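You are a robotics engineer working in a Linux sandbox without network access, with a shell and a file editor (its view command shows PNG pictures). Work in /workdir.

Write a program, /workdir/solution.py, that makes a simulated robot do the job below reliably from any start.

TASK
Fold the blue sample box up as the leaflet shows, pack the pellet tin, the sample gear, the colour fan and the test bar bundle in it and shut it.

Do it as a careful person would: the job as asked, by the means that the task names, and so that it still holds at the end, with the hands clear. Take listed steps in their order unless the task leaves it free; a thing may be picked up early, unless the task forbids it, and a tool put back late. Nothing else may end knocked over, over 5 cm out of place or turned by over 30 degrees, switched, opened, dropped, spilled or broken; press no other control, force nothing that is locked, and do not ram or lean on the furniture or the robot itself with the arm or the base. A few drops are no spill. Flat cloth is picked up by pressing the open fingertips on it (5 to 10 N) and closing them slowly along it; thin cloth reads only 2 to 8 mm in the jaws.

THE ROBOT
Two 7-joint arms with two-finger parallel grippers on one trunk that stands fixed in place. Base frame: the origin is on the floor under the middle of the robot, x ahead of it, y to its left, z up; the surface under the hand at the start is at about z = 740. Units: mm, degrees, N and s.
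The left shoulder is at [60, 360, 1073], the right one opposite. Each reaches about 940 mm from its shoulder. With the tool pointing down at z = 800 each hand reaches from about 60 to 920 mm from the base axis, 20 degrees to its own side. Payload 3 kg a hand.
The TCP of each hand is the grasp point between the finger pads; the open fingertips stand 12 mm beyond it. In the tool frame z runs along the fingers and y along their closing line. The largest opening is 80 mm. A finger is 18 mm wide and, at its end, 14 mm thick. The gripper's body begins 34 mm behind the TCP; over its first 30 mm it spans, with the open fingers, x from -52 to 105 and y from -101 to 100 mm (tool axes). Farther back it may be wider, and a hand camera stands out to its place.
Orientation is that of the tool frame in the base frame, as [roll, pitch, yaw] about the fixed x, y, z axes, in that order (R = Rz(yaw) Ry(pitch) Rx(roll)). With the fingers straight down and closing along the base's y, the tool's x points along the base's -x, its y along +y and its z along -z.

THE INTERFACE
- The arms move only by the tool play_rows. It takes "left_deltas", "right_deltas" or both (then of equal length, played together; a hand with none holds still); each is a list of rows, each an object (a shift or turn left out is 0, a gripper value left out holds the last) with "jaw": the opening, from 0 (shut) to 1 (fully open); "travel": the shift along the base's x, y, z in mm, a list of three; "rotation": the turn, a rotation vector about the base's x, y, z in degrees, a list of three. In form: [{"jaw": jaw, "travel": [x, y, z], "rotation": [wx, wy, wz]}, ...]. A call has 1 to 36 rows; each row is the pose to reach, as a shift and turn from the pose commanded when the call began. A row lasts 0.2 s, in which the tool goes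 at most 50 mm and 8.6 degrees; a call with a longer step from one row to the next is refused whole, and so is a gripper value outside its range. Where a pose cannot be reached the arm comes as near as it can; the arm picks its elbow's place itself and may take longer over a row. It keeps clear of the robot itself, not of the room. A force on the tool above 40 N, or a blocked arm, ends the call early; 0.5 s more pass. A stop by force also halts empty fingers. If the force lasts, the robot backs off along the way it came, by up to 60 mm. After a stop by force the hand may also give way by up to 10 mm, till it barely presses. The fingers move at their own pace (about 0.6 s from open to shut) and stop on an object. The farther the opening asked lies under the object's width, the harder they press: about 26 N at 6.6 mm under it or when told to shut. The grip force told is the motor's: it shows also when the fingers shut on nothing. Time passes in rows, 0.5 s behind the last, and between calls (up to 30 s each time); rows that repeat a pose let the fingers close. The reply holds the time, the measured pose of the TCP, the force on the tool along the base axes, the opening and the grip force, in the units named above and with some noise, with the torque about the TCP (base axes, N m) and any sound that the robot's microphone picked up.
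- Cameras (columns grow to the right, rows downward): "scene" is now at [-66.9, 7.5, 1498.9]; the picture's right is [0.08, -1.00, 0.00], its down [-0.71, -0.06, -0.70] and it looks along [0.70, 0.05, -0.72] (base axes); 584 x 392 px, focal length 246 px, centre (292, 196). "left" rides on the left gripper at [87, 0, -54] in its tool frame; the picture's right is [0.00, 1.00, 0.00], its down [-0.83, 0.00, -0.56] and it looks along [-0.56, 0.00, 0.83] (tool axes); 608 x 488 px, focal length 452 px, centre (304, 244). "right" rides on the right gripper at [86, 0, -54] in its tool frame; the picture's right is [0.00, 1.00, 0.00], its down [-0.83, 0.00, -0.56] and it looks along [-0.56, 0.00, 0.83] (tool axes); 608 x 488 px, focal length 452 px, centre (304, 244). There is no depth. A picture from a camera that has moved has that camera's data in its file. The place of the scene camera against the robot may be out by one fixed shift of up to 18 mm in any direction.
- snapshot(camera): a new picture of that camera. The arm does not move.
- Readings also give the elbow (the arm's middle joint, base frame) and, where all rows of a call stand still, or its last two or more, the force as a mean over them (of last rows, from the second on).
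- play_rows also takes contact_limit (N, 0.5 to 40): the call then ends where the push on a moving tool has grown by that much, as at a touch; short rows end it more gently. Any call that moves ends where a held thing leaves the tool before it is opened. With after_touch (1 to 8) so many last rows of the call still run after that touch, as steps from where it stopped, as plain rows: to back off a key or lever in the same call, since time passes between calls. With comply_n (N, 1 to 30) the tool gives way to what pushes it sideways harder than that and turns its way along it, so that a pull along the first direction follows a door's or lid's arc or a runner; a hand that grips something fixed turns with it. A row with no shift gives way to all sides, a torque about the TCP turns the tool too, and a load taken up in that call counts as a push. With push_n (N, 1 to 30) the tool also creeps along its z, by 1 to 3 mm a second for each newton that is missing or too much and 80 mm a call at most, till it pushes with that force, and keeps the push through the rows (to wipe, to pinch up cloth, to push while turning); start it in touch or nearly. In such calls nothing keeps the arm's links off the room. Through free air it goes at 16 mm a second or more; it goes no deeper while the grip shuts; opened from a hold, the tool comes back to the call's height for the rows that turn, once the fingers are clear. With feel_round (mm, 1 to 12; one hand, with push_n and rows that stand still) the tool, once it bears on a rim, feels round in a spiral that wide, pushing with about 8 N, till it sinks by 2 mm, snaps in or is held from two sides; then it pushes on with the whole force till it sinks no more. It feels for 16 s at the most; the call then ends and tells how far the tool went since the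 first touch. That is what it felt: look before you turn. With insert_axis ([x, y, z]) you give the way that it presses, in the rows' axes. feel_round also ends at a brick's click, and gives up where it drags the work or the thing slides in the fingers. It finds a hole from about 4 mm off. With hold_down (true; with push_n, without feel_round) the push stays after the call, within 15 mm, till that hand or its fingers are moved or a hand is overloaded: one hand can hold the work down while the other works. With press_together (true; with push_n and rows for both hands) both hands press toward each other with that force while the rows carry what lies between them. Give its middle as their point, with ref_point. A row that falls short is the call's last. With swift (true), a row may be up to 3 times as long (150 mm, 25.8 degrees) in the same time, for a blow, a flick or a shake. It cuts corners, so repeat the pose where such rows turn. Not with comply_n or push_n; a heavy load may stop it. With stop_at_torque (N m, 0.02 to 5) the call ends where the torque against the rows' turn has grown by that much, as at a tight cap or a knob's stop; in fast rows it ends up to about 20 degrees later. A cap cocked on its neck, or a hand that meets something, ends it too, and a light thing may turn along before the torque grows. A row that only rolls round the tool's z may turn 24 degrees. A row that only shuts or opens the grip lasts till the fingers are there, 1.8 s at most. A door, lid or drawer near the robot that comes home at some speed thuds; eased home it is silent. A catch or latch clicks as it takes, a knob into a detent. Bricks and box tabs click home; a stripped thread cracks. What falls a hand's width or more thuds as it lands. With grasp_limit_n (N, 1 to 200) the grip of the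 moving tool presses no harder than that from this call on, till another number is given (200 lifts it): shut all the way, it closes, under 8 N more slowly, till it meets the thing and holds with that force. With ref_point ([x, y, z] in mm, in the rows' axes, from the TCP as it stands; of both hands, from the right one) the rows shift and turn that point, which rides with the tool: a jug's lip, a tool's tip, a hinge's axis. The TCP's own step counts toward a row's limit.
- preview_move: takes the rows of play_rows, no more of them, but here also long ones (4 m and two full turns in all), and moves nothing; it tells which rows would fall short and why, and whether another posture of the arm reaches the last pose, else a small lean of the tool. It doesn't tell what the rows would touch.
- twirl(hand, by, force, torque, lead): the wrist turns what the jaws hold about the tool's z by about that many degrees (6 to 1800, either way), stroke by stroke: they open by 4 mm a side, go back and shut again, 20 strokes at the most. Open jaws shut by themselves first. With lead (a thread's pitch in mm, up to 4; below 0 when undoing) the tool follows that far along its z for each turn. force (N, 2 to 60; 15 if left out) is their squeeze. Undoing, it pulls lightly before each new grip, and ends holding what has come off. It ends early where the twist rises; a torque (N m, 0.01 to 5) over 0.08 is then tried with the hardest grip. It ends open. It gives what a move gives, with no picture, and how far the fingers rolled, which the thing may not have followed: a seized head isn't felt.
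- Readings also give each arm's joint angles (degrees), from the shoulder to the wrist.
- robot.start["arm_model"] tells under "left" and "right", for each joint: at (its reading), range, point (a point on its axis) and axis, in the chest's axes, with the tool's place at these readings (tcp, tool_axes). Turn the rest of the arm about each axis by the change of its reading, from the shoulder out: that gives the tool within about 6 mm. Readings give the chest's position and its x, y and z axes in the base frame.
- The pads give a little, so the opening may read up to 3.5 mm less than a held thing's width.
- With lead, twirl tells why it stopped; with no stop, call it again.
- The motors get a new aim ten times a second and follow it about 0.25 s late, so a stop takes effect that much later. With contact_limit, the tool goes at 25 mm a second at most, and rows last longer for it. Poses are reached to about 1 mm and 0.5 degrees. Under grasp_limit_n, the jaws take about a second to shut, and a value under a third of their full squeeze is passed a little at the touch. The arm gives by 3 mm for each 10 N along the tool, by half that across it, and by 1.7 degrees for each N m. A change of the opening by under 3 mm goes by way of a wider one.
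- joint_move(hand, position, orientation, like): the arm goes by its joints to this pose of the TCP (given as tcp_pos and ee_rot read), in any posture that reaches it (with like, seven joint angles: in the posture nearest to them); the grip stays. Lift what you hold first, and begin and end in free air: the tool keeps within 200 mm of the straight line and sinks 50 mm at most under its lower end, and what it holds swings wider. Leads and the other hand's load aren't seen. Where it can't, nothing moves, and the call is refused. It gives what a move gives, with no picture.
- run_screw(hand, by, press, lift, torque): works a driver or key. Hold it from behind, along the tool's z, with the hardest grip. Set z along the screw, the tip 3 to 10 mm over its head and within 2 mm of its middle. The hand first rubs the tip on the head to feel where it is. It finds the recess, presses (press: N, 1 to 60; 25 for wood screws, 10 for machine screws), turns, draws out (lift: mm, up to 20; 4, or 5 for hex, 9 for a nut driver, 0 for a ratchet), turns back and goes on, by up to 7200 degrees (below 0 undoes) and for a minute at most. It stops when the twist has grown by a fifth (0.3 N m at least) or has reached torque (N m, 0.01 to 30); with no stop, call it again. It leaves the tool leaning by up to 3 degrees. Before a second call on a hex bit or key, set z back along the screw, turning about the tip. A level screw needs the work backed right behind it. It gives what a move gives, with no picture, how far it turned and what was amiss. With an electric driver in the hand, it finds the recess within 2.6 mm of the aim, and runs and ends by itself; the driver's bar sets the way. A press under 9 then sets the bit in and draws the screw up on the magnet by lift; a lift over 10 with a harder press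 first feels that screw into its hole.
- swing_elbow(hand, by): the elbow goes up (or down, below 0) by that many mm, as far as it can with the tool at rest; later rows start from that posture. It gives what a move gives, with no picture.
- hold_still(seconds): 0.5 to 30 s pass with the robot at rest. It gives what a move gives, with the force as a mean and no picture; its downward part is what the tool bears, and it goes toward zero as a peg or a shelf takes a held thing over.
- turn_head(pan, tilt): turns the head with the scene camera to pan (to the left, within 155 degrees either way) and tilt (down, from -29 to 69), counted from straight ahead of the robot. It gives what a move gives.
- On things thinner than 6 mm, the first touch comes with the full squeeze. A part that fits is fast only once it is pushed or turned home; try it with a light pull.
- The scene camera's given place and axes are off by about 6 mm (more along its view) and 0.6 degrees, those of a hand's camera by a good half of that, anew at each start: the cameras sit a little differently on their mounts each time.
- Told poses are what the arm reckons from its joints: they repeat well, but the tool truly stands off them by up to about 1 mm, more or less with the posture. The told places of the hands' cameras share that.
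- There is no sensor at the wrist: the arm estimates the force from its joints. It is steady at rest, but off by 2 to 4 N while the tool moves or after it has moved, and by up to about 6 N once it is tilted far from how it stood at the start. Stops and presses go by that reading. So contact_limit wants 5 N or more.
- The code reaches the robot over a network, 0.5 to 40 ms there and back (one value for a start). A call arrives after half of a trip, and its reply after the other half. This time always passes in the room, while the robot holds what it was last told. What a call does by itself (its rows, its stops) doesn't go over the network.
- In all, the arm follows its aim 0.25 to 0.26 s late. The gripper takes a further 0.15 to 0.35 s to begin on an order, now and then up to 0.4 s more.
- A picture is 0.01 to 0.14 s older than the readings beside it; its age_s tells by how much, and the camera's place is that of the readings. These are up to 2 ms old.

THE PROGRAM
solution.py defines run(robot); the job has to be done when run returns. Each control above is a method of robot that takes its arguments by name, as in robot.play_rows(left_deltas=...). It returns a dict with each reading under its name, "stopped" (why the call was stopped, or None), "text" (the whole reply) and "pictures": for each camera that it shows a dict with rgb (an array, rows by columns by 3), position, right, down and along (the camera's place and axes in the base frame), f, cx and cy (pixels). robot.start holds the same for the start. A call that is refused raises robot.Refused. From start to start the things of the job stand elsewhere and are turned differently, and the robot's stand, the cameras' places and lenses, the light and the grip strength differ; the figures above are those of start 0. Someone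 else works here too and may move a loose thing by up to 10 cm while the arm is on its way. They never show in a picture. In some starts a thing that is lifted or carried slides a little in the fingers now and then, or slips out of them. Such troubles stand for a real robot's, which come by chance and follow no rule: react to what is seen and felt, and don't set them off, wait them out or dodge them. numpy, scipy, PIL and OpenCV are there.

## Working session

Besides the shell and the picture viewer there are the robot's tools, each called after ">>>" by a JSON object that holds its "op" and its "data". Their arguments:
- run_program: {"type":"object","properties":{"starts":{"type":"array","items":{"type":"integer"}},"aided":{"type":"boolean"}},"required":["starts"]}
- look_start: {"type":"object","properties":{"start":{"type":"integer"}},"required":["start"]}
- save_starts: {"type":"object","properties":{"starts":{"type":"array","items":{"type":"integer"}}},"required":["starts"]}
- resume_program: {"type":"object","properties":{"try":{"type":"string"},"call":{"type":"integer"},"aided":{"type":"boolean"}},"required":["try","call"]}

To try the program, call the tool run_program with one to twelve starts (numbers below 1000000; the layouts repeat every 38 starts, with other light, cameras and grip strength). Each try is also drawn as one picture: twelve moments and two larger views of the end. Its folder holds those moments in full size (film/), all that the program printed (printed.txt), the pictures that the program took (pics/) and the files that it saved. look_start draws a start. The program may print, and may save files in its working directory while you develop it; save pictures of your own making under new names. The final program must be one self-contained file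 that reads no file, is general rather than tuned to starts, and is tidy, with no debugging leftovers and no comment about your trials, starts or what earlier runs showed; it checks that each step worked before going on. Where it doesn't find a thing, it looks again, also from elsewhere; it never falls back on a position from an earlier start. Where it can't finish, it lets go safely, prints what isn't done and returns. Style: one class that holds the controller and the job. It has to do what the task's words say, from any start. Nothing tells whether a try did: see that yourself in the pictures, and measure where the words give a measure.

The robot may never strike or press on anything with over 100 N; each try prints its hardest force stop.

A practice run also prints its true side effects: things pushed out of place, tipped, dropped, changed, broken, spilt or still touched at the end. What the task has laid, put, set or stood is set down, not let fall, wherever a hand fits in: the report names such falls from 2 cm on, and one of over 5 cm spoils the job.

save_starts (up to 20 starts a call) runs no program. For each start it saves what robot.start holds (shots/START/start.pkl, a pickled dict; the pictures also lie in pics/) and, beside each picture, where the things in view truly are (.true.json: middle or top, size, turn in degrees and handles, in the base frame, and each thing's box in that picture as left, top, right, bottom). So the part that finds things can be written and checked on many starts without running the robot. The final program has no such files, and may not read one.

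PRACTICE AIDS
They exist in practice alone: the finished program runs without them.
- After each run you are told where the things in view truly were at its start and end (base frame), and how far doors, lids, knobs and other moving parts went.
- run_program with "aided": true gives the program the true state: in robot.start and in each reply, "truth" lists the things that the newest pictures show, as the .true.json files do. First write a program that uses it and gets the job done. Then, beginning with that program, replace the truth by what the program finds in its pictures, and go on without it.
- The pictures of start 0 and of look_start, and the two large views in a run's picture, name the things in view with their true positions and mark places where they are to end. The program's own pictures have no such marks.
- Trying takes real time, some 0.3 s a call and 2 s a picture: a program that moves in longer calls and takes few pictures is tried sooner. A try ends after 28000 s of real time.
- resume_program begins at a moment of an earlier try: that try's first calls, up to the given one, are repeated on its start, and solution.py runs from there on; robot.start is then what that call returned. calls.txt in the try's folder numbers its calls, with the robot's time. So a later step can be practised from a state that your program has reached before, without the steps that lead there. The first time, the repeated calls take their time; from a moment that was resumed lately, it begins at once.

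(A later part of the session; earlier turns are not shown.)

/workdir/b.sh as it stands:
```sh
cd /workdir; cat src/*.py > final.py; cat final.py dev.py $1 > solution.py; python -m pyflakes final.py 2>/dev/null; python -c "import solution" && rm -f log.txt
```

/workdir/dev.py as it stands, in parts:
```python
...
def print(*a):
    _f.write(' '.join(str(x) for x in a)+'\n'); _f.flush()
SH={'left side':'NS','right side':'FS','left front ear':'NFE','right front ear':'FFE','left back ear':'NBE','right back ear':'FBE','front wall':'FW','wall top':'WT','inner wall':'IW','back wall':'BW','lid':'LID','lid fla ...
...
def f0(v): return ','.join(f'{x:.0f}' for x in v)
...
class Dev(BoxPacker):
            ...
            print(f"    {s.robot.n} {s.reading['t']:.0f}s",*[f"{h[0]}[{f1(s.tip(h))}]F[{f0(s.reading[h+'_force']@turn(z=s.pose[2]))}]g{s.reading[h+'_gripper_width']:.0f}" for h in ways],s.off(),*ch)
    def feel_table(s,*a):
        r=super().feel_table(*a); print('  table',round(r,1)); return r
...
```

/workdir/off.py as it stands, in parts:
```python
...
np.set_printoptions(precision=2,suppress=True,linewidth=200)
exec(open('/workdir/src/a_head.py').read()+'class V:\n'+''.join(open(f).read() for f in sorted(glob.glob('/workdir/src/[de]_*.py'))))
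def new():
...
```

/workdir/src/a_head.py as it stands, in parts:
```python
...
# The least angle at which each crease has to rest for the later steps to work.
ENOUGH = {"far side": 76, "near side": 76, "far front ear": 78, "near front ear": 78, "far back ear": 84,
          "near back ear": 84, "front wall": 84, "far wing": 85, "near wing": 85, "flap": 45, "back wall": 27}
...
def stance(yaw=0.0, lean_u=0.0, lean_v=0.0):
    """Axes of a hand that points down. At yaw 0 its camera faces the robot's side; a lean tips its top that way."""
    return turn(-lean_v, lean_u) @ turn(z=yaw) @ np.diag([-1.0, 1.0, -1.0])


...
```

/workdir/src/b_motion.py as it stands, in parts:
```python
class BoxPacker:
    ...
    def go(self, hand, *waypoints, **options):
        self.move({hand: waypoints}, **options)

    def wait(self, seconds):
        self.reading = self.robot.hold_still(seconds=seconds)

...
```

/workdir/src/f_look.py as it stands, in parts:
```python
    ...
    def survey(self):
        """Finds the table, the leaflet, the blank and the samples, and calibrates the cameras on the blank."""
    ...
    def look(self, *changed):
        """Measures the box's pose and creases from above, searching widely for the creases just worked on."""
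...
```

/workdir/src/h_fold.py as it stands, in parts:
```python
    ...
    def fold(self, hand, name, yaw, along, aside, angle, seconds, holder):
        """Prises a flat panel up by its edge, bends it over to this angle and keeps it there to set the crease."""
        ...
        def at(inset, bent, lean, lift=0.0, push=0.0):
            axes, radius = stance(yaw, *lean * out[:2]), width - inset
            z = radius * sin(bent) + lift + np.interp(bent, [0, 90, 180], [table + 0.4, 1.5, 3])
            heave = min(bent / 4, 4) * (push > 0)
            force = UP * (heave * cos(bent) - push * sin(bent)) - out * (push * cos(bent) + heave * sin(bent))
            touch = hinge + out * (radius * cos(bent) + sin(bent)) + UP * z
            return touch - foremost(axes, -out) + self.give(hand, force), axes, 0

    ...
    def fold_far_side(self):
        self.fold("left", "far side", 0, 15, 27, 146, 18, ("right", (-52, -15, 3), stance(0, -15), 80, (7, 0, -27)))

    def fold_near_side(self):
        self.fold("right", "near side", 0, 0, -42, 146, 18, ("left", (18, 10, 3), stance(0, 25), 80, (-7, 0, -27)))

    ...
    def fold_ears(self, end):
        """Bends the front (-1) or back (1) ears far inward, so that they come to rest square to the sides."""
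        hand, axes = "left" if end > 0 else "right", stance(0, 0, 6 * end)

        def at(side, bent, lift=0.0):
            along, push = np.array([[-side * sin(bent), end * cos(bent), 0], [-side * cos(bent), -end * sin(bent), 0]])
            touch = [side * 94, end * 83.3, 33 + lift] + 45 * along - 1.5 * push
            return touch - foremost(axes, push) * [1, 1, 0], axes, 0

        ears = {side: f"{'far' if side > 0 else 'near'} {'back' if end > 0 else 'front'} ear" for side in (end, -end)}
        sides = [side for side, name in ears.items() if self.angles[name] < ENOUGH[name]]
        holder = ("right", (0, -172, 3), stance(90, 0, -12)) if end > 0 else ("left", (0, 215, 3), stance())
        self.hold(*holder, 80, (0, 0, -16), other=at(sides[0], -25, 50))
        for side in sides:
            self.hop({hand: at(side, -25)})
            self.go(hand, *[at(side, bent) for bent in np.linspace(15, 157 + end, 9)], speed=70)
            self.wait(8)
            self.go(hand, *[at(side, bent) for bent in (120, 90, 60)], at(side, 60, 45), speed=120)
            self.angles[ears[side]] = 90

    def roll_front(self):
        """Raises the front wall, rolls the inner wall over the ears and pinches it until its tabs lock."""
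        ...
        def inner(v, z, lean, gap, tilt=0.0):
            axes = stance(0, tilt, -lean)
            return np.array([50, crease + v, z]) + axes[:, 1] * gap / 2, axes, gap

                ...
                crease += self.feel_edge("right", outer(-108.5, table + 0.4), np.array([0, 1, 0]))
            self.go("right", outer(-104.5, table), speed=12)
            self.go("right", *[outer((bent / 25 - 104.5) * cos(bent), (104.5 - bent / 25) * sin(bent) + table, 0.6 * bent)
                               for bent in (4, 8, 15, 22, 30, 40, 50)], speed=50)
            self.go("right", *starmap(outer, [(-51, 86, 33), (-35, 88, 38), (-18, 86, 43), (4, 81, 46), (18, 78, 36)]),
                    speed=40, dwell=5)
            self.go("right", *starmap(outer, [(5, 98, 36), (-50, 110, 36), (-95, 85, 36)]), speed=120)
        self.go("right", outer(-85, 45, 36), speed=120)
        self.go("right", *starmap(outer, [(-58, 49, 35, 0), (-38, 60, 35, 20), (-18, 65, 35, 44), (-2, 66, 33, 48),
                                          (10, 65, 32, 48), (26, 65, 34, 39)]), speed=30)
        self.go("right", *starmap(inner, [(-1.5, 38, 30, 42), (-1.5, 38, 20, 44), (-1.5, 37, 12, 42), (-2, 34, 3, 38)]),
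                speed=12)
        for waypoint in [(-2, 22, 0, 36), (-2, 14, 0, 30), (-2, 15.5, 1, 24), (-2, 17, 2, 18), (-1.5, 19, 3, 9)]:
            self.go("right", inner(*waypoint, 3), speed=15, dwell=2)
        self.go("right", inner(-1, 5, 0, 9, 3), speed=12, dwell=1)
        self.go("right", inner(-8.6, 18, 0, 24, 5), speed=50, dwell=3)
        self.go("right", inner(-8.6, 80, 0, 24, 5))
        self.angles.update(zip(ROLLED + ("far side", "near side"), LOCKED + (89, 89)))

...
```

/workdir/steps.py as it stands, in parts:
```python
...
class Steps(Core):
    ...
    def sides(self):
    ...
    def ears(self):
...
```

```bash
cd /workdir && awk '/LOOK 82/{f=1} /LOOK 169/{f=0} f' runs/057_start0/log.txt | cut -c1-170 | head -62
cat > x1.py <<'E'
def run(robot):
    s=Dev(robot)
    try:
        s.survey()
        s.fold("left", "far side", 0, 15, 27, 160, 14, ("right", (-52, -15, 3), stance(0, -15), 80, (7, 0, -27)))
        s.look('far side')
    except Exception: print(traceback.format_exc()[-500:])
E
./b.sh x1.py
```

```text
LOOK 82 124s 598.8,14.0,3.5 box -0.8,0.1,-0.1 q0.86
    83 133s l[139.7,15.5,7.4]F[-2,0,0]g0 r[-52.1,-14.9,10.6]F[0,-0,0]g80 box -0.8,0.1,-0.1
    84 135s r[-51.9,-14.8,5.1]F[-0,-2,16]g80 box -0.7,0.2,-0.1
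    85 136s r[-51.9,-14.8,5.0]F[-4,-2,24]g80 box -0.7,0.2,-0.1
    86 138s l[140.2,15.6,3.2]F[-3,1,5]g0 box -0.7,0.2,-0.1
  table 0.2
    87 139s l[156.8,14.6,6.4]F[-2,-0,1]g0 box -0.7,0.2,-0.1
    88 140s l[155.3,15.2,2.3]F[-2,-1,2]g0 box -0.7,0.2,-0.1
    89 141s l[150.6,15.0,2.6]F[4,-2,2]g0 box -0.7,0.2,-0.1
  edge 0.6 box -0.7,0.2,-0.1
    90 142s l[149.4,17.2,2.4]F[12,-1,2]g0 box -1.6,1.0,0.5
    91 144s l[142.9,17.7,26.2]F[12,2,5]g0 box -1.7,1.2,0.5 FS=28
    92 146s l[155.2,41.8,3.6]F[-2,-1,1]g0 box -1.7,1.2,0.5 FS=8
    93 148s l[143.3,42.7,15.2]F[4,1,0]g0 box -2.1,1.3,0.7 FS=25
    94 152s l[68.0,42.1,26.8]F[4,1,8]g0 box -2.1,1.3,0.7 FS=137 FFE=-5 FBE=-5
    96 173s l[117.8,41.5,75.5]F[-2,2,2]g0 box -1.9,1.3,0.6 FS=83 FFE=-0 FBE=-0
    97 174s r[-52.3,-14.2,5.4]F[0,-1,3]g80 box -1.9,1.3,0.6
    98 180s l[0.6,290.3,229.5]F[-0,-0,1]g80 r[-0.2,-150.0,229.8]F[-0,-0,0]g80 box -1.9,1.1,0.7
   joint_move left [-30.5, 3.1, 36.8, 129.7, -2.5, 47.7, -78.1] [-1.2, 2.5, 7.4, 129.8, -0.4, 47.6, -79.6]
   joint_move right [20.6, 12.9, 1.7, 115.5, -0.4, 51.4, -71.0] [3.7, 13.6, 19.4, 115.5, -5.7, 51.5, -67.4]
LOOK 103 183s far side 597.7,15.4,4.3 box -0.9,-0.3,-0.1 q0.89 FS=86/83
    104 190s l[17.9,10.7,12.0]F[-1,0,2]g80 r[-140.2,0.7,7.1]F[-1,0,-0]g0 box -0.9,-0.1,-0.1
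    105 192s l[18.3,9.3,6.6]F[-4,3,18]g80 box -0.6,-0.1,-0.1
    106 193s l[18.3,9.3,6.4]F[0,0,27]g80 box -0.6,-0.1,-0.1
    107 194s r[-140.4,0.3,3.0]F[-1,-2,5]g0 box -0.6,-0.1,-0.1
  table 0.0
    108 195s r[-157.1,-0.4,6.4]F[-1,-1,0]g0 box -0.6,-0.1,-0.1
    109 196s r[-155.6,-0.4,2.0]F[1,-1,0]g0 box -0.6,-0.1,-0.1
    110 198s r[-152.0,-0.3,1.4]F[-8,-0,1]g0 box -0.6,-0.1,-0.1
  edge -0.9 box -0.6,-0.1,-0.1
    111 198s r[-151.8,-0.2,1.3]F[-13,-1,1]g0 box -0.3,-0.1,-0.1
  > 112 right hand out of reach, approached as far as the arm can: row 6 (row 6: the arm would meet the other arm; short by 7.0 mm and 0.0 degrees)
    112 200s r[-148.4,-0.0,17.2]F[-13,-1,-1]g0 box 0.8,0.5,0.0 NS=17
Interrupted: out of reach
    113 206s l[-6.2,292.8,216.4]F[-2,0,1]g80 r[6.4,-149.8,232.1]F[-1,-1,-1]g80 box 1.1,0.6,-0.0
LOOK 116 206s near side 599.6,16.4,4.4 box -0.9,-0.3,-0.1 q0.88 NS=3/17 FS=85/82
    117 212s l[17.4,9.7,11.3]F[-2,1,0]g80 r[-140.6,0.4,7.4]F[0,-1,0]g0 box -0.9,-0.2,-0.1 NS=3
    118 214s l[18.6,9.9,6.4]F[-2,0,15]g80 box -1.0,-0.3,-0.0 FS=81
    119 216s l[18.6,9.9,6.3]F[4,-1,24]g80 box -1.0,-0.2,-0.0
    120 217s r[-140.6,-0.4,3.2]F[-1,-1,5]g0 box -1.0,-0.2,-0.0 NS=-0
  table 0.2
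    121 218s r[-157.5,-0.1,5.9]F[-1,-1,0]g0 box -1.1,-0.2,-0.0 NS=3
    122 219s r[-155.1,-0.2,1.6]F[-0,-1,1]g0 box -1.1,-0.2,-0.1
    123 220s r[-152.4,-0.2,1.1]F[-9,-2,2]g0 box -1.1,-0.2,-0.1
  edge -1.2 box -1.1,-0.2,-0.1
    124 221s r[-151.2,0.7,1.8]F[-14,-4,3]g0 box -0.1,0.6,-0.1
    125 223s r[-145.1,0.8,24.7]F[-12,-0,1]g0 box 0.2,0.6,-0.1 NS=30
    126 225s r[-157.3,-42.1,4.2]F[-1,-1,0]g0 box 0.0,0.6,-0.0 NS=9
    127 227s r[-145.5,-42.4,15.8]F[-7,-1,-1]g0 box 0.4,0.6,0.1 NS=25
    128 231s r[-68.7,-42.2,25.6]F[-7,-3,8]g0 box 0.4,0.7,0.1 NS=140 NFE=-8 NBE=-8
    130 252s r[-119.7,-42.1,76.2]F[2,-0,-1]g0 box 0.4,0.8,0.1 NS=84 NFE=-0 NBE=-0
    131 253s l[20.4,11.2,6.7]F[-2,1,3]g80 box 0.4,0.8,0.1
    132 259s l[1.0,290.4,230.4]F[-2,-0,-0]g80 r[0.3,-149.8,230.1]F[-1,-1,0]g80 box 0.4,0.7,0.1
   joint_move right [42.3, 14.5, -20.9, 114.4, 6.1, 52.1, -76.0] [3.8, 14.4, 19.6, 114.3, -6.4, 52.2, -67.4]
LOOK 136 261s near side 600.9,17.4,4.6 box -1.0,-0.3,-0.1 q0.91 NS=88/84 FS=84/80
    137 267s l[-0.4,214.5,7.8]F[-2,0,1]g80 r[-122.9,-109.6,82.9]F[-1,-2,-0]g0 box -0.9,-0.2,-0.1
    138 269s l[-0.2,215.2,3.0]F[-2,0,10]g80 box -0.9,-0.2,-0.1
    139 270s l[-0.2,215.2,3.0]F[-3,-1,15]g80 box -0.9,-0.2,-0.1
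    140 271s r[-123.8,-110.3,33.3]F[-0,-2,2]g0 box -0.9,-0.2,-0.1
    141 274s r[-64.8,-56.5,33.5]F[-0,-3,0]g0 box -1.0,-0.3,-0.1 NFE=152
    143 285s r[-64.4,-120.4,78.3]F[-1,-1,-0]g0 box -1.0,-0.3,-0.1 NFE=90
    144 287s r[123.8,-109.1,32.9]F[-0,-0,1]g0 box -0.9,-0.2,-0.1
```

>>> {"op": "resume_program", "data": {"try": "057_start0", "call": 82, "aided": true}}

```text
start 0: the program ran to its end; ended at 180 s after 25 calls; force stops 0; side effects: none; picture: runs/058_start0/film.png
truly, at the start (base frame, mm): blue sample box middle [618.0, 35.0, 741.0], turned 16.0 degrees; pellet tin middle [589.0, -271.0, 749.0], turned -36.0 degrees; blue sample box inside top [617.0, 37.0, 743.0], turned 16.0 degrees; sample gear middle [726.0, -230.0, 748.0], turned 174.0 degrees; colour fan middle [639.0, 438.0, 748.0], turned -140.0 degrees; test bar bundle middle [752.0, 361.0, 748.0], turned -43.0 degrees; blue sample box lid middle [558.0, 246.0, 741.0], turned to 0.0 degrees (shut 90.0, open 0.0); blue sample box inner wall middle [664.0, -128.0, 741.0], turned to 0.0 degrees (shut 90.0, open 0.0); blue sample box wall top middle [657.0, -100.0, 741.0], turned to -0.0 degrees (shut 90.0, open 0.0); blue sample box left front ear middle [536.0, -105.0, 741.0], turned to -0.0 degrees (shut 90.0, open 0.0); blue sample box lid flap middle [530.0, 345.0, 741.0], turned to 0.0 degrees (shut 90.0, open 0.0); blue sample box front wall middle [649.0, -73.0, 741.0], turned to -0.0 degrees (shut 90.0, open 0.0); blue sample box right lid wing middle [660.0, 279.0, 741.0], turned to 0.0 degrees (shut 90.0, open 0.0); blue sample box left lid wing middle [454.0, 220.0, 741.0], turned to 0.0 degrees (shut 90.0, open 0.0); blue sample box back wall middle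 [587.0, 143.0, 741.0], turned to -0.0 degrees (shut 90.0, open 0.0); blue sample box right back ear middle [700.0, 175.0, 741.0], turned to 0.0 degrees (shut 90.0, open 0.0)
truly, at the end (base frame, mm): blue sample box middle [596.0, 15.0, 741.0], turned 4.0 degrees; pellet tin middle [595.0, -343.0, 749.0], turned -36.0 degrees; blue sample box inside top [596.0, 17.0, 743.0], turned 4.0 degrees; sample gear middle [748.0, -278.0, 748.0], turned 173.0 degrees; colour fan middle [702.0, 497.0, 748.0], turned -140.0 degrees; test bar bundle middle [800.0, 452.0, 748.0], turned -43.0 degrees; blue sample box wall top middle [607.0, -126.0, 742.0], turned to 0.1 degrees (shut 90.0, open 0.0); blue sample box inner wall middle [609.0, -154.0, 742.0], turned to 0.0 degrees (shut 90.0, open 0.0); blue sample box right front ear middle [707.0, -87.0, 767.0], turned to -22.1 degrees (shut 90.0, open 0.0); blue sample box lid flap middle [573.0, 336.0, 742.0], turned to 0.0 degrees (shut 90.0, open 0.0); blue sample box front wall middle [605.0, -97.0, 742.0], turned to 0.0 degrees (shut 90.0, open 0.0); blue sample box lid middle [580.0, 234.0, 742.0], turned to -0.1 degrees (shut 90.0, open 0.0); blue sample box right lid wing middle [687.0, 245.0, 742.0], turned to 0.0 degrees (shut 90.0, open 0.0); blue sample box left front ear middle [488.0, -106.0, 742.0], turned to 0.0 degrees (shut 90.0, open 0.0); blue sample box left lid wing middle [474.0, 229.0, 742.0], turned to 0.0 degrees (shut 90.0, open 0.0); blue sample box right side middle [688.0, 22.0, 767.0], turned to 89.7 degrees (shut 90.0, open 0.0)
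truly, parts that move: blue sample box lid turns from 90 (shut) to 0 (open) degrees: 0 at the start, -0.1 to 0 on the way, -0.1 at the end; blue sample box inner wall turns from 90 (shut) to 0 (open) degrees: 0 at the start, 0 to 0 on the way, 0 at the end; blue sample box wall top turns from 90 (shut) to 0 (open) degrees: -0 at the start, -0 to 0.1 on the way, 0.1 at the end; blue sample box left front ear turns from 90 (shut) to 0 (open) degrees: -0 at the start, -0 to -0 on the way, 0 at the end; blue sample box lid flap turns from 90 (shut) to 0 (open) degrees: 0 at the start, 0 to 0.1 on the way, 0 at the end; blue sample box front wall turns from 90 (shut) to 0 (open) degrees: -0 at the start, -0 to -0 on the way, 0 at the end; blue sample box right lid wing turns from 90 (shut) to 0 (open) degrees: 0 at the start, 0 to 0 on the way, 0 at the end; blue sample box left lid wing turns from 90 (shut) to 0 (open) degrees: 0 at the start, 0 to 0 on the way, 0 at the end
```

```bash
cd /workdir && cut -c1-170 runs/058*/log.txt | tail -12
```

```text
    91 143s l[150.4,16.3,3.1]F[3,-1,0]g0 box -0.7,0.4,-0.1
  edge 0.8 box -0.7,0.4,-0.1
    92 144s l[149.4,17.8,2.9]F[12,-0,3]g0 box -1.7,1.0,0.6
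    93 146s l[142.4,18.8,26.2]F[13,1,3]g0 box -2.4,1.3,0.7 FS=27
    94 148s l[155.2,42.3,4.0]F[-1,-1,0]g0 box -2.4,1.2,0.6 FS=8
    95 150s l[142.7,43.7,15.6]F[5,-1,-1]g0 box -2.5,1.4,0.8 FS=25
    96 155s l[64.6,42.8,23.6]F[6,1,17]g0 box -2.4,1.5,0.7 FS=144 FFE=-19 FBE=-19
    98 171s l[111.7,42.0,77.9]F[-1,1,1]g0 box -2.2,1.5,0.7 FS=90 FFE=-22 FBE=-22
    99 172s r[-52.5,-14.8,5.3]F[0,-1,1]g80 box -2.3,1.5,0.7
    100 178s l[-0.3,290.5,229.8]F[-0,-1,0]g80 r[0.1,-150.1,230.8]F[-0,-1,2]g80 box -2.3,1.4,0.7
   joint_move left [-26.5, 2.9, 32.8, 129.6, -2.2, 48.1, -78.7] [-12.2, 2.6, 18.4, 129.6, -1.2, 48.1, -79.4]
LOOK 104 180s far side 597.2,15.2,4.2 box -0.8,-0.1,-0.0 q0.80 FS=93/90 FFE=0/-22 FBE=0/-22
```

```bash
cd /workdir
python - <<'E'
s=open('src/h_fold.py').read()
a=s.index('        self.go("right", *starmap(outer, [(-58, 49, 35, 0)')
b=s.index('        self.go("right", inner(-1, 5, 0, 9, 3)')
s=s[:a]+'''        self.go("right", *starmap(outer, [(-58, 49, 36), (-40, 50, 36), (-25, 45, 36), (-1.5, 43, 35)]), speed=40)
        self.go("right", *starmap(outer, [(-1.5, 52, 34, 20), (3, 58, 33, 36), (9, 62, 32, 46)]), speed=30)
        self.go("right", *starmap(outer, [(17, 64, 33, 44), (26, 65, 34, 39)]), speed=30)
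        for waypoint in [(-1.5, 38, 30, 42), (-1.5, 38, 20, 44), (-1.5, 37, 12, 42), (-2, 34, 3, 38), (-2, 22, 0, 36)]:
            self.go("right", inner(*waypoint), speed=15)
        self.go("right", inner(-2.5, 14, -3, 30, 3), speed=15, dwell=1)
        self.go("right", inner(-2.5, 14, -3, 26, 3), speed=15, dwell=1)
        for _ in range(3):
            self.go("right", inner(-2, 14.5, 1, 9, 3), inner(-2, 15, 4, 9, 3), inner(-2, 15.5, 7, 9, 3), dwell=1)
            if self.reading["right_gripper_width"] < 11.5:
                break
            self.go("right", inner(-2.5, 14, -3, self.reading["right_gripper_width"] + 4, 3), dwell=1)
'''+s[b:]
open('src/h_fold.py','w').write(s)
E
cat > x1.py <<'E'
def run(robot):
    s=Dev(robot)
    try:
        s.survey()
        s.roll_front()
    except Exception: print(traceback.format_exc()[-500:])
E
./b.sh x1.py
```

```text
(no output)
```

>>> {"op": "resume_program", "data": {"try": "057_start0", "call": 169, "aided": true}}

```text
start 0: the program ran to its end; ended at 396 s after 24 calls; force stops 1, the hardest at 44 N; side effects: sb box is still touched; sb box front is still touched; sb box inner is still touched; picture: runs/059_start0/film.png
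truly, at the start (base frame, mm): blue sample box middle [618.0, 35.0, 741.0], turned 16.0 degrees; pellet tin middle [589.0, -271.0, 749.0], turned -36.0 degrees; blue sample box inside top [617.0, 37.0, 743.0], turned 16.0 degrees; sample gear middle [726.0, -230.0, 748.0], turned 174.0 degrees; colour fan middle [639.0, 438.0, 748.0], turned -140.0 degrees; test bar bundle middle [752.0, 361.0, 748.0], turned -43.0 degrees; blue sample box lid middle [558.0, 246.0, 741.0], turned to 0.0 degrees (shut 90.0, open 0.0); blue sample box inner wall middle [664.0, -128.0, 741.0], turned to 0.0 degrees (shut 90.0, open 0.0); blue sample box wall top middle [657.0, -100.0, 741.0], turned to -0.0 degrees (shut 90.0, open 0.0); blue sample box left front ear middle [536.0, -105.0, 741.0], turned to -0.0 degrees (shut 90.0, open 0.0); blue sample box lid flap middle [530.0, 345.0, 741.0], turned to 0.0 degrees (shut 90.0, open 0.0); blue sample box front wall middle [649.0, -73.0, 741.0], turned to -0.0 degrees (shut 90.0, open 0.0); blue sample box right lid wing middle [660.0, 279.0, 741.0], turned to 0.0 degrees (shut 90.0, open 0.0); blue sample box left lid wing middle [454.0, 220.0, 741.0], turned to 0.0 degrees (shut 90.0, open 0.0); blue sample box back wall middle [587.0, 143.0, 741.0], turned to -0.0 degrees (shut 90.0, open 0.0); blue sample box right back ear middle [700.0, 175.0, 741.0], turned to 0.0 degrees (shut 90.0, open 0.0)
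truly, at the end (base frame, mm): blue sample box middle [602.0, 22.0, 741.0], turned 6.0 degrees; pellet tin middle [595.0, -343.0, 749.0], turned -36.0 degrees; blue sample box inside top [602.0, 23.0, 743.0], turned 6.0 degrees; sample gear middle [748.0, -278.0, 748.0], turned 173.0 degrees; colour fan middle [702.0, 497.0, 748.0], turned -140.0 degrees; test bar bundle middle [800.0, 452.0, 748.0], turned -43.0 degrees; blue sample box right front ear middle [673.0, -44.0, 766.0], turned to 111.5 degrees (shut 90.0, open 0.0); blue sample box wall top middle [612.0, -63.0, 793.0], turned to 91.3 degrees (shut 90.0, open 0.0); blue sample box inner wall middle [609.0, -35.0, 790.0], turned to 7.5 degrees (shut 90.0, open 0.0); blue sample box left back ear middle [531.0, 97.0, 767.0], turned to 90.7 degrees (shut 90.0, open 0.0); blue sample box front wall middle [612.0, -66.0, 767.0], turned to 87.6 degrees (shut 90.0, open 0.0); blue sample box back wall middle [591.0, 133.0, 741.0], turned to 0.0 degrees (shut 90.0, open 0.0); blue sample box right back ear middle [656.0, 110.0, 766.0], turned to 91.6 degrees (shut 90.0, open 0.0); blue sample box left side middle [512.0, 12.0, 767.0], turned to 90.9 degrees (shut 90.0, open 0.0); blue sample box right side middle [693.0, 31.0, 767.0], turned to 91.5 degrees (shut 90.0, open 0.0); blue sample box left front ear middle [548.0, -60.0, 767.0], turned to 105.1 degrees (shut 90.0, open 0.0)
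truly, parts that move: blue sample box lid turns from 90 (shut) to 0 (open) degrees: 0 at the start, -0.1 to 0 on the way, 0 at the end; blue sample box inner wall turns from 90 (shut) to 0 (open) degrees: 0 at the start, -0.4 to 14.3 on the way, 7.5 at the end; blue sample box wall top turns from 90 (shut) to 0 (open) degrees: -0 at the start, -0.1 to 114.5 on the way, 91.3 at the end; blue sample box left front ear turns from 90 (shut) to 0 (open) degrees: -0 at the start, -13.5 to 152.2 on the way, 105.1 at the end; blue sample box lid flap turns from 90 (shut) to 0 (open) degrees: 0 at the start, 0 to 0.1 on the way, 0.1 at the end; blue sample box front wall turns from 90 (shut) to 0 (open) degrees: -0 at the start, -0 to 87.6 on the way, 87.6 at the end; blue sample box right lid wing turns from 90 (shut) to 0 (open) degrees: 0 at the start, 0 to 0.1 on the way, 0.1 at the end; blue sample box left lid wing turns from 90 (shut) to 0 (open) degrees: 0 at the start, 0 to 0.1 on the way, 0.1 at the end
```

```bash
cd /workdir && cut -c1-170 runs/059*/log.txt | tail -n +14
```

```text
    179 374s r[50.9,-167.2,73.9]F[-0,-5,3]g0 box -0.6,0.7,0.1 FW=32 WT=18 IW=14
    180 378s r[50.6,-81.1,70.5]F[-0,-3,3]g0 box -0.7,0.7,0.1 FW=50 WT=86 IW=9
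    181 380s r[49.5,-193.1,77.2]F[1,1,2]g0 box -0.7,0.7,0.1 FW=22 WT=44 IW=1
    182 381s r[50.3,-183.4,37.3]F[0,1,2]g0 box -0.7,0.7,0.1
    183 384s r[53.4,-108.8,41.4]F[-1,-16,15]g0 box 0.5,3.5,1.3 NFE=92 FFE=94 FW=34 WT=114
    184 386s r[49.8,-109.6,43.1]F[2,-1,2]g46 box 0.5,3.5,1.3 FFE=90 FW=30 WT=109 IW=7
    185 387s r[50.1,-89.8,47.3]F[-0,-5,3]g39 box 0.5,3.5,1.3 NFE=102 FFE=105 FW=57 WT=100
    186 390s r[49.9,-70.9,49.3]F[0,-4,2]g43 box 0.6,3.5,1.4 NS=84 FS=83 NFE=107 FFE=110 FW=81 WT=86 IW=4
    187 391s r[49.4,-67.4,46.4]F[-0,-2,5]g45 box 0.6,3.5,1.4 NS=89 FS=89 WT=91 IW=7
  !!handgap 5
    188 393s r[49.4,-66.7,45.6]F[-5,-1,10]g43 box 0.7,3.5,1.4 NS=92 FS=92 FW=83 WT=94
  !!handgap 4
    189 394s r[49.9,-67.2,47.9]F[-8,-2,24]g43 box 0.7,3.5,1.5 WT=91 IW=12
  !!handgap 1
  > 190 stopped in row 4 (right hand): the force on the tool passed its limit at 44 N (the readings are from after the stop); the commanded pose is now the measured one
    190 396s r[51.2,-66.3,47.5]F[-0,-1,9]g57 box 1.9,4.1,1.6 NFE=105 FW=88 IW=7
[-1:] * dwell for hand, way in rows.items()}, **options)
    ~~~~~~~~~^^^^^^^^^^^^^^^^^^^^^^^^^^^^^^^^^^^^^^^^^^^^^^^^^^^^^^^^^^^^^^^^^^^^^^^^^^^^^
  File "solution.py", line 980, in play
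    return super().play(rows,**k)
           ~~~~~~~~~~~~^^^^^^^^^^
  File "solution.py", line 162, in play
    raise RuntimeError(stop)
RuntimeError: stopped in row 4 (right hand): the force on the tool passed its limit at 44 N (the readings are from after the stop); the commanded pose is now the measured
```

```bash
cd /workdir
python - <<'E'
s=open('src/h_fold.py').read()
a=s.index('        self.go("right", *starmap(outer, [(-58, 49, 36)')
b=s.index('        for waypoint in [(-1.5, 38, 30, 42)')
s=s[:a]+'''        self.go("right", *starmap(outer, [(-58, 49, 35, 0), (-38, 60, 35, 20)]), speed=30)
        self.go("right", *starmap(outer, [(-18, 65, 35, 44), (-2, 66, 33, 48)]), speed=30)
        self.go("right", *starmap(outer, [(10, 65, 32, 48)]), speed=30)
        self.go("right", *starmap(outer, [(26, 65, 34, 39)]), speed=30)
'''+s[b:]
s=s.replace('np.linspace(15, 157 + end, 9)','np.linspace(15, 139 + 19 * end, 9)')
s=s.replace('for bent in (120, 90, 60)], at(side, 60, 45), speed=120)','for bent in (110, 80, 50)], at(side, 50, 45), speed=120)')
s=s.replace('self.angles[ears[side]] = 90','self.angles[ears[side]] = 78 + 12 * end')
open('src/h_fold.py','w').write(s)
s=open('src/a_head.py').read()
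s=s.replace('"far front ear": 78, "near front ear": 78','"far front ear": 50, "near front ear": 50')
open('src/a_head.py','w').write(s)
E
cat > x1.py <<'E'
def run(robot):
    s=Dev(robot)
    try:
        s.survey()
        s.fold_ears(-1); s.look("far front ear", "near front ear")
        s.fold_ears(1); s.look("far back ear", "near back ear")
        s.roll_front()
    except Exception: print(traceback.format_exc()[-200:])
E
./b.sh x1.py
```

```text
(no output)
```

>>> {"op": "resume_program", "data": {"try": "057_start0", "call": 136, "aided": true}}

```text
start 0: the program ran to its end; ended at 395 s after 55 calls; force stops 1, the hardest at 42 N; side effects: sb box is still touched; sb box inner is still touched; picture: runs/060_start0/film.png
truly, at the start (base frame, mm): blue sample box middle [618.0, 35.0, 741.0], turned 16.0 degrees; pellet tin middle [589.0, -271.0, 749.0], turned -36.0 degrees; blue sample box inside top [617.0, 37.0, 743.0], turned 16.0 degrees; sample gear middle [726.0, -230.0, 748.0], turned 174.0 degrees; colour fan middle [639.0, 438.0, 748.0], turned -140.0 degrees; test bar bundle middle [752.0, 361.0, 748.0], turned -43.0 degrees; blue sample box lid middle [558.0, 246.0, 741.0], turned to 0.0 degrees (shut 90.0, open 0.0); blue sample box inner wall middle [664.0, -128.0, 741.0], turned to 0.0 degrees (shut 90.0, open 0.0); blue sample box wall top middle [657.0, -100.0, 741.0], turned to -0.0 degrees (shut 90.0, open 0.0); blue sample box left front ear middle [536.0, -105.0, 741.0], turned to -0.0 degrees (shut 90.0, open 0.0); blue sample box lid flap middle [530.0, 345.0, 741.0], turned to 0.0 degrees (shut 90.0, open 0.0); blue sample box front wall middle [649.0, -73.0, 741.0], turned to -0.0 degrees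 (shut 90.0, open 0.0); blue sample box right lid wing middle [660.0, 279.0, 741.0], turned to 0.0 degrees (shut 90.0, open 0.0); blue sample box left lid wing middle [454.0, 220.0, 741.0], turned to 0.0 degrees (shut 90.0, open 0.0); blue sample box back wall middle [587.0, 143.0, 741.0], turned to -0.0 degrees (shut 90.0, open 0.0); blue sample box right back ear middle [700.0, 175.0, 741.0], turned to 0.0 degrees (shut 90.0, open 0.0)
truly, at the end (base frame, mm): blue sample box middle [602.0, 20.0, 741.0], turned 6.0 degrees; pellet tin middle [595.0, -343.0, 749.0], turned -36.0 degrees; blue sample box inside top [602.0, 22.0, 743.0], turned 6.0 degrees; sample gear middle [748.0, -278.0, 748.0], turned 173.0 degrees; colour fan middle [702.0, 497.0, 748.0], turned -140.0 degrees; test bar bundle middle [800.0, 452.0, 748.0], turned -43.0 degrees; blue sample box right front ear middle [673.0, -53.0, 768.0], turned to 96.8 degrees (shut 90.0, open 0.0); blue sample box wall top middle [610.0, -62.0, 793.0], turned to 76.2 degrees (shut 90.0, open 0.0); blue sample box inner wall middle [607.0, -34.0, 793.0], turned to 14.7 degrees (shut 90.0, open 0.0); blue sample box left back ear middle [530.0, 96.0, 768.0], turned to 91.2 degrees (shut 90.0, open 0.0); blue sample box front wall middle [610.0, -66.0, 767.0], turned to 90.4 degrees (shut 90.0, open 0.0); blue sample box back wall middle [591.0, 132.0, 741.0], turned to 0.1 degrees (shut 90.0, open 0.0); blue sample box right back ear middle [658.0, 108.0, 768.0], turned to 91.5 degrees (shut 90.0, open 0.0); blue sample box left side middle [510.0, 11.0, 767.0], turned to 87.0 degrees (shut 90.0, open 0.0); blue sample box right side middle [694.0, 29.0, 767.0], turned to 87.0 degrees (shut 90.0, open 0.0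); blue sample box left front ear middle [546.0, -65.0, 769.0], turned to 97.1 degrees (shut 90.0, open 0.0)
truly, parts that move: blue sample box lid turns from 90 (shut) to 0 (open) degrees: 0 at the start, -0.1 to 0 on the way, -0 at the end; blue sample box inner wall turns from 90 (shut) to 0 (open) degrees: 0 at the start, 0 to 14.7 on the way, 14.7 at the end; blue sample box wall top turns from 90 (shut) to 0 (open) degrees: -0 at the start, -0.1 to 84.3 on the way, 76.2 at the end; blue sample box left front ear turns from 90 (shut) to 0 (open) degrees: -0 at the start, -13.5 to 118.7 on the way, 97.1 at the end; blue sample box lid flap turns from 90 (shut) to 0 (open) degrees: 0 at the start, 0 to 0.1 on the way, 0.1 at the end; blue sample box front wall turns from 90 (shut) to 0 (open) degrees: -0 at the start, -0 to 93.7 on the way, 90.4 at the end; blue sample box right lid wing turns from 90 (shut) to 0 (open) degrees: 0 at the start, 0 to 0.1 on the way, 0.1 at the end; blue sample box left lid wing turns from 90 (shut) to 0 (open) degrees: 0 at the start, 0 to 0.1 on the way, 0.1 at the end
```

```bash
cd /workdir && grep LOOK runs/060*/log.txt; awk '/LOOK.*back ear/{f=1} f' runs/060*/log.txt | cut -c1-170 | tail -n +10
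```

```text
LOOK 137 263s 600.7,17.6,4.5 box -0.8,-0.5,-0.0 q0.91 NS=88 FS=84/80
LOOK 153 308s far front ear near front ear 600.9,17.2,4.6 box -0.9,-0.0,-0.1 q0.79 NS=87/89 FS=85/82 NFE=79/69 FFE=78/70
LOOK 169 357s far back ear near back ear 600.3,17.0,4.5 box -0.6,0.1,-0.1 q0.80 NS=84/80 FS=83/80 NFE=76/69 FFE=75/69 NBE=88/91 FBE=89/92
    176 371s r[50.4,-209.1,1.1]F[-0,-7,0]g0 box -0.3,0.1,-0.0
    177 374s r[51.0,-167.3,74.3]F[-1,-4,4]g0 box -0.2,1.1,0.2 FW=33 WT=15 IW=14
    178 378s r[50.6,-80.8,70.8]F[0,-4,4]g0 box -0.2,1.1,0.2 NS=75 FS=75 NFE=77 FFE=77 FW=50 WT=84 IW=9
    179 380s r[49.7,-193.5,77.1]F[1,-0,1]g0 box -0.2,1.1,0.2 NFE=69 FFE=69 FW=22 WT=43 IW=1
    180 381s r[50.7,-183.6,36.5]F[1,1,-0]g0 box -0.2,1.1,0.2
    181 383s r[50.0,-145.2,46.7]F[3,-2,2]g19 box -0.3,1.1,0.1 FW=34 WT=60 IW=3
    182 386s r[49.8,-121.3,45.9]F[1,-2,2]g50 box -0.2,1.1,0.2 NS=73 FS=73 NFE=78 FFE=78 FW=59 WT=75 IW=6
    183 387s r[50.0,-110.2,47.0]F[-0,-4,6]g48 box -0.3,1.1,0.2 NFE=89 FFE=90 FW=68
    184 388s r[50.2,-88.9,49.1]F[-1,-3,7]g39 box -0.2,1.1,0.2 NS=76 FS=76 NFE=109 FFE=110 FW=86 WT=70
    185 390s r[51.3,-71.5,51.5]F[1,-5,6]g42 box 0.1,1.3,0.3 NS=80 FS=80 NFE=115 FFE=115 FW=94 WT=65
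    186 392s r[52.4,-70.3,52.6]F[1,-7,14]g44 box 0.8,2.1,0.7 FS=82 IW=11
  !!handgap 5
    187 394s r[52.6,-69.4,54.0]F[-4,-8,23]g41 box 0.9,2.2,0.8 NS=83 WT=67 IW=14
  !!handgap 3
  > 188 stopped in row 3 (right hand): the force on the tool passed its limit at 42 N (the readings are from after the stop); the commanded pose is now the measured one
    188 395s r[54.2,-67.9,52.8]F[1,-1,4]g38 box 1.9,2.9,1.0 NS=87 FS=87 NFE=97 FFE=97 FW=90 WT=76
raise RuntimeError(stop)
RuntimeError: stopped in row 3 (right hand): the force on the tool passed its limit at 42 N (the readings are from after the stop); the commanded pose is now the measured
```

```bash
cd /workdir
grep -E "NS=|FS=" runs/060*/log.txt | head -12 | cut -c1-150
python - <<'E'
s=open('src/h_fold.py').read()
s=s.replace('np.linspace(15, 139 + 19 * end, 9)','np.linspace(-15, 157 + end, 11)')
s=s.replace('for bent in (110, 80, 50)], at(side, 50, 45), speed=120)','for bent in (120, 90, 60)], at(side, 60, 45), speed=120)')
s=s.replace('self.angles[ears[side]] = 78 + 12 * end','self.angles[ears[side]] = 90')
s=s.replace('other=at(sides[0], -25, 50)','other=at(sides[0], -50, 50)').replace('at(side, -25)}','at(side, -50)}')
s=s.replace('"far side", 0, 15, 27, 146, 18','"far side", 0, 15, 27, 162, 15').replace('"near side", 0, 0, -42, 146, 18','"near side", 0, 0, -42, 162, 15')
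open('src/h_fold.py','w').write(s)
s=open('src/a_head.py').read()
s=s.replace('"far front ear": 50, "near front ear": 50','"far front ear": 78, "near front ear": 78')
open('src/a_head.py','w').write(s)
s=open('dev.py').read()
s=s.replace('''    def feel_table(s,*a):''','''    def wait(s,t):
        super().wait(t); print('    held',f0(s.reading['left_force']),f0(s.reading['right_force']),*[f"{v}={s._now[n]['now']:.0f}" for n,v in SH.items() if n in s._now and abs(s._now[n]['now'])>2])
    def feel_table(s,*a):''')
open('dev.py','w').write(s)
E
sed -n 1,200p k4.py | head -40; grep -n "def " kin.py
```

```text
    134 263s l[-0.3,289.7,229.9]F[-2,-0,2]g80 r[-0.2,-150.7,229.9]F[-0,-0,0]g80 box -1.0,-0.3,-0.1 FS=80
LOOK 137 263s 600.7,17.6,4.5 box -0.8,-0.5,-0.0 q0.91 NS=88 FS=84/80
    138 268s l[-0.7,215.5,7.5]F[-2,-1,2]g80 r[-123.0,-108.9,83.5]F[-1,-1,0]g0 box -0.7,-0.4,-0.0 NS=84
    142 276s r[-44.7,-76.7,33.6]F[-0,-2,-1]g0 box -0.8,-0.5,-0.1 NS=89 NFE=119
    146 292s r[44.8,-76.7,33.7]F[0,-1,1]g0 box -0.8,-0.4,0.0 FS=87 FFE=119
    150 308s l[0.0,289.4,230.6]F[-3,1,1]g80 r[-0.2,-150.1,230.6]F[-1,-1,1]g80 box -0.8,-0.5,-0.0 FS=82
LOOK 153 308s far front ear near front ear 600.9,17.2,4.6 box -0.9,-0.0,-0.1 q0.79 NS=87/89 FS=85/82 NFE=79/69 FFE=78/70
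    158 322s l[66.8,56.2,33.0]F[-2,1,2]g0 box -0.9,-0.0,-0.2 NS=83 FBE=156
    160 333s l[69.5,127.3,76.5]F[-2,0,0]g0 box -0.9,-0.1,-0.1 FS=80 FBE=92
    164 351s l[-69.9,127.3,77.9]F[-1,-1,2]g0 box -0.9,-0.1,-0.1 NS=80 NBE=91
LOOK 169 357s far back ear near back ear 600.3,17.0,4.5 box -0.6,0.1,-0.1 q0.80 NS=84/80 FS=83/80 NFE=76/69 FFE=75/69 NBE=88/91 FBE=89/92
    178 378s r[50.6,-80.8,70.8]F[0,-4,4]g0 box -0.2,1.1,0.2 NS=75 FS=75 NFE=77 FFE=77 FW=50 WT=84 IW=9
from kin import *
import kin
from core0 import stance
np.set_printoptions(precision=0,suppress=True,linewidth=200)
def standby(h,j1):
    q=np.array([j1,-39-abs(j1)/8,-j1*.67,131,-j1*.45,88,j1*.5]);y=360 if h=='left' else -360
    return ik(h,q,np.array([400,y,1230.]),stance(),8)
PA={'far0':((150,20,2),stance(),(-55,-20,5),stance(0,-15)),'far1':((65,42,28),stance(0,25),(-55,-20,5),stance(0,-15)),
'near0':((18,10,7),stance(0,25),(-150,0,2),stance()),'near1':((18,10,7),stance(0,25),(-130,-42,30),stance(0,-25)),'near2':((18,10,7),stance(0,25),(-65,-42,28),stance(0,-25)),
'front':((-20,50,9),stance(-15,12,26),(50,-82,5),stance(0,3)),
'fwing':((65,280,14),stance(0,17),(-55,195,5),stance(0,-15)),'fwing0':((135,245,2),stance(),(-55,195,5),stance(0,-15)),
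'nwing0':((12,250,7),stance(0,25),(-135,240,2),stance()),'nwing':((12,250,7),stance(0,25),(-62,200,14),stance(0,-17)),
'flap':((0,350,2),stance(-90),(0,188,3),stance(90)),'back':((40,54,230),stance(0,0,-50),(-91.5,-15,53),stance(0,-15)),
'cage':((0,55,58),stance(0,0,28),(0,-85,75),stance(90,0,-35))}
B=[(480,10,3),(540,10,3),(605,10,3)]
for jl,jr in ((0,0),(-30,-30),(30,30),(0,-30),(-30,0),(-55,-55)):
    q0={'left':standby('left',jl),'right':standby('right',jr)}
    print(jl,jr,*q0.values(),'elbows',fk('left',q0['left'])[2][3],fk('right',q0['right'])[2][3]);o=[]
    H=[(pose(b,'left',(0,290,230),stance(-90),q0['left']),pose(b,'right',(0,-150,230),stance(90),q0['right'])) for b in B]
    for n,(l,Lq,r,Rq) in PA.items():
        Q=[(pose(b,'left',l,Lq,h[0]),pose(b,'right',r,Rq,h[1])) for b,h in zip(B,H)];rg=np.array(AM['left']['range'])
        Q=np.array(Q);m=np.minimum(Q-rg[:,0],rg[:,1]-Q)
        o.append(f"{n}:{min(gap(*q)[0] for q in Q)}/{np.abs(Q[:,:,5]).min():.0f}/{m.min():.0f}")
    print('   ',*o)
4:def rot(a,t):
6:def fk(h,q):
13:def caps(h,q,sg=None):
21:def ik(h,q,p,R,n=None):
31:def gap(ql,qr):
39:def pose(box,h,q,Q,q0=None):
42:def test(name,l,L,r,Rr):
```

```bash
cd /workdir && cat kin.py | sed -n 13,42p; python k4.py
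```

```text
def caps(h,q,sg=None):
    p,R,P,A=fk(h,q)
    sg=sg or (1 if h=='right' else -1)
    f=A[4]*(1 if h=='right' else -1); y=A[5]*sg; W=P[4]; z=R[:,2]
    return [(P[1],P[2],62),(P[3]-A[3]*55,P[3]+A[3]*55,58),(W-310*f,W-210*f,58),(W-200*f+70*y,W-40*f+90*y,32),(W-10*y,W+80*y,50),(p-255*z,p-150*z,45),(W,p-207*z,48)]

from lib0 import ori,rz,DOWN
import builtins;print=builtins.print
def ik(h,q,p,R,n=None):
    q=np.array(q,float);p0,R0,_,_=fk(h,q);w=Rot.from_matrix(R@R0.T).as_rotvec()
    n=n or int(max(np.linalg.norm(p-p0)/30,np.linalg.norm(w)/.1))+1;rg=np.array(AM[h]['range'])
    for i in list(range(1,n+1))+[n]*3:
        pt=p0+(p-p0)*i/n;Rt=Rot.from_rotvec(w*i/n).as_matrix()@R0
        pc,Rc,P,A=fk(h,q)
        e=np.r_[(pt-pc)/300,Rot.from_matrix(Rt@Rc.T).as_rotvec()]
        J=np.vstack([np.cross(A,pc-P).T/300,A.T])
        q=np.clip(q+np.degrees(J.T@np.linalg.solve(J@J.T+1e-4*np.eye(6),e)),rg[:,0],rg[:,1])
    return q
def gap(ql,qr):
    t=np.linspace(0,1,8)[:,None];best=(1e9,)
    for i,(a,b,r) in enumerate(caps('left',ql)):
        for j,(c,d,s) in enumerate(caps('right',qr)):
            D=np.linalg.norm((a+(b-a)*t)[:,None]-(c+(d-c)*t)[None],axis=2).min()-r-s
            best=min(best,(round(D),i,j))
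    return best
BOX=[(558,20,7),(435,-60,0),(435,60,10),(520,-80,-5),(520,80,12),(605,-50,10),(605,50,-3),(605,0,3)]
def pose(box,h,q,Q,q0=None):
    A=rz(box[2]);R=A@Q;p=np.array([box[0],box[1],740])+A@np.array(q,float)-12*R[:,2]
    return ik(h,S[h+'_joint angles'] if q0 is None else q0,p,R)
def test(name,l,L,r,Rr):
0 0 [  0. -39.   0. 131.   0.  88.   0.] [  0. -39.   0. 131.   0.  88.   0.] elbows [ -75.  360. 1370.] [ -75. -360. 1370.]
    far0:7/0/32 far1:54/0/33 near0:24/11/30 near1:76/9/0 near2:56/5/22 front:-5/27/43 fwing:48/23/43 fwing0:36/23/43 nwing0:45/35/43 nwing:43/23/44 flap:-9/6/22 back:27/7/30 cage:70/21/38
-30 -30 [-30. -43.  20. 131.  13.  90. -15.] [-30. -43.  20. 131.  13.  90. -15.] elbows [ -62.  257. 1358.] [ -61. -257. 1358.]
    far0:29/6/24 far1:70/6/24 near0:37/14/32 near1:88/7/0 near2:45/3/0 front:42/17/39 fwing:47/29/31 fwing0:24/22/31 nwing0:35/38/41 nwing:37/29/28 flap:38/6/22 back:29/13/21 cage:80/9/36
30 30 [ 30. -43. -20. 131. -13.  90.  15.] [ 30. -43. -20. 131. -13.  90.  15.] elbows [ -62.  463. 1358.] [ -62. -463. 1358.]
    far0:-24/2/26 far1:1/2/31 near0:-15/14/32 near1:3/7/18 near2:-4/1/22 front:-41/33/44 fwing:12/25/35 fwing0:-10/25/35 nwing0:-14/39/38 nwing:3/25/36 flap:-43/11/25 back:-29/4/28 cage:69/36/39
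0 -30 [  0. -39.   0. 131.   0.  88.   0.] [-30. -43.  20. 131.  13.  90. -15.] elbows [ -75.  360. 1370.] [ -61. -257. 1358.]
    far0:7/6/24 far1:54/6/24 near0:24/14/32 near1:80/7/0 near2:32/3/0 front:23/28/43 fwing:48/29/31 fwing0:36/23/31 nwing0:45/38/41 nwing:43/29/28 flap:-5/6/22 back:27/13/21 cage:73/15/36
-30 0 [-30. -43.  20. 131.  13.  90. -15.] [  0. -39.   0. 131.   0.  88.   0.] elbows [ -62.  257. 1358.] [ -75. -360. 1370.]
    far0:29/0/33 far1:70/0/33 near0:37/11/30 near1:82/9/0 near2:67/5/22 front:9/17/39 fwing:47/23/43 fwing0:24/22/43 nwing0:35/35/43 nwing:37/23/44 flap:21/6/22 back:29/7/30 cage:80/9/36
-55 -55 [-52. -50.  33. 130.  25.  95. -28.] [-52. -50.  33. 130.  25.  95. -28.] elbows [ -27.  175. 1328.] [ -27. -175. 1328.]
    far0:41/11/20 far1:79/11/20 near0:44/22/28 near1:105/17/0 near2:69/9/0 front:3/12/26 fwing:48/37/32 fwing0:27/26/32 nwing0:27/45/30 nwing:33/36/29 flap:65/12/23 back:-90/15/27 cage:143/2/31
```

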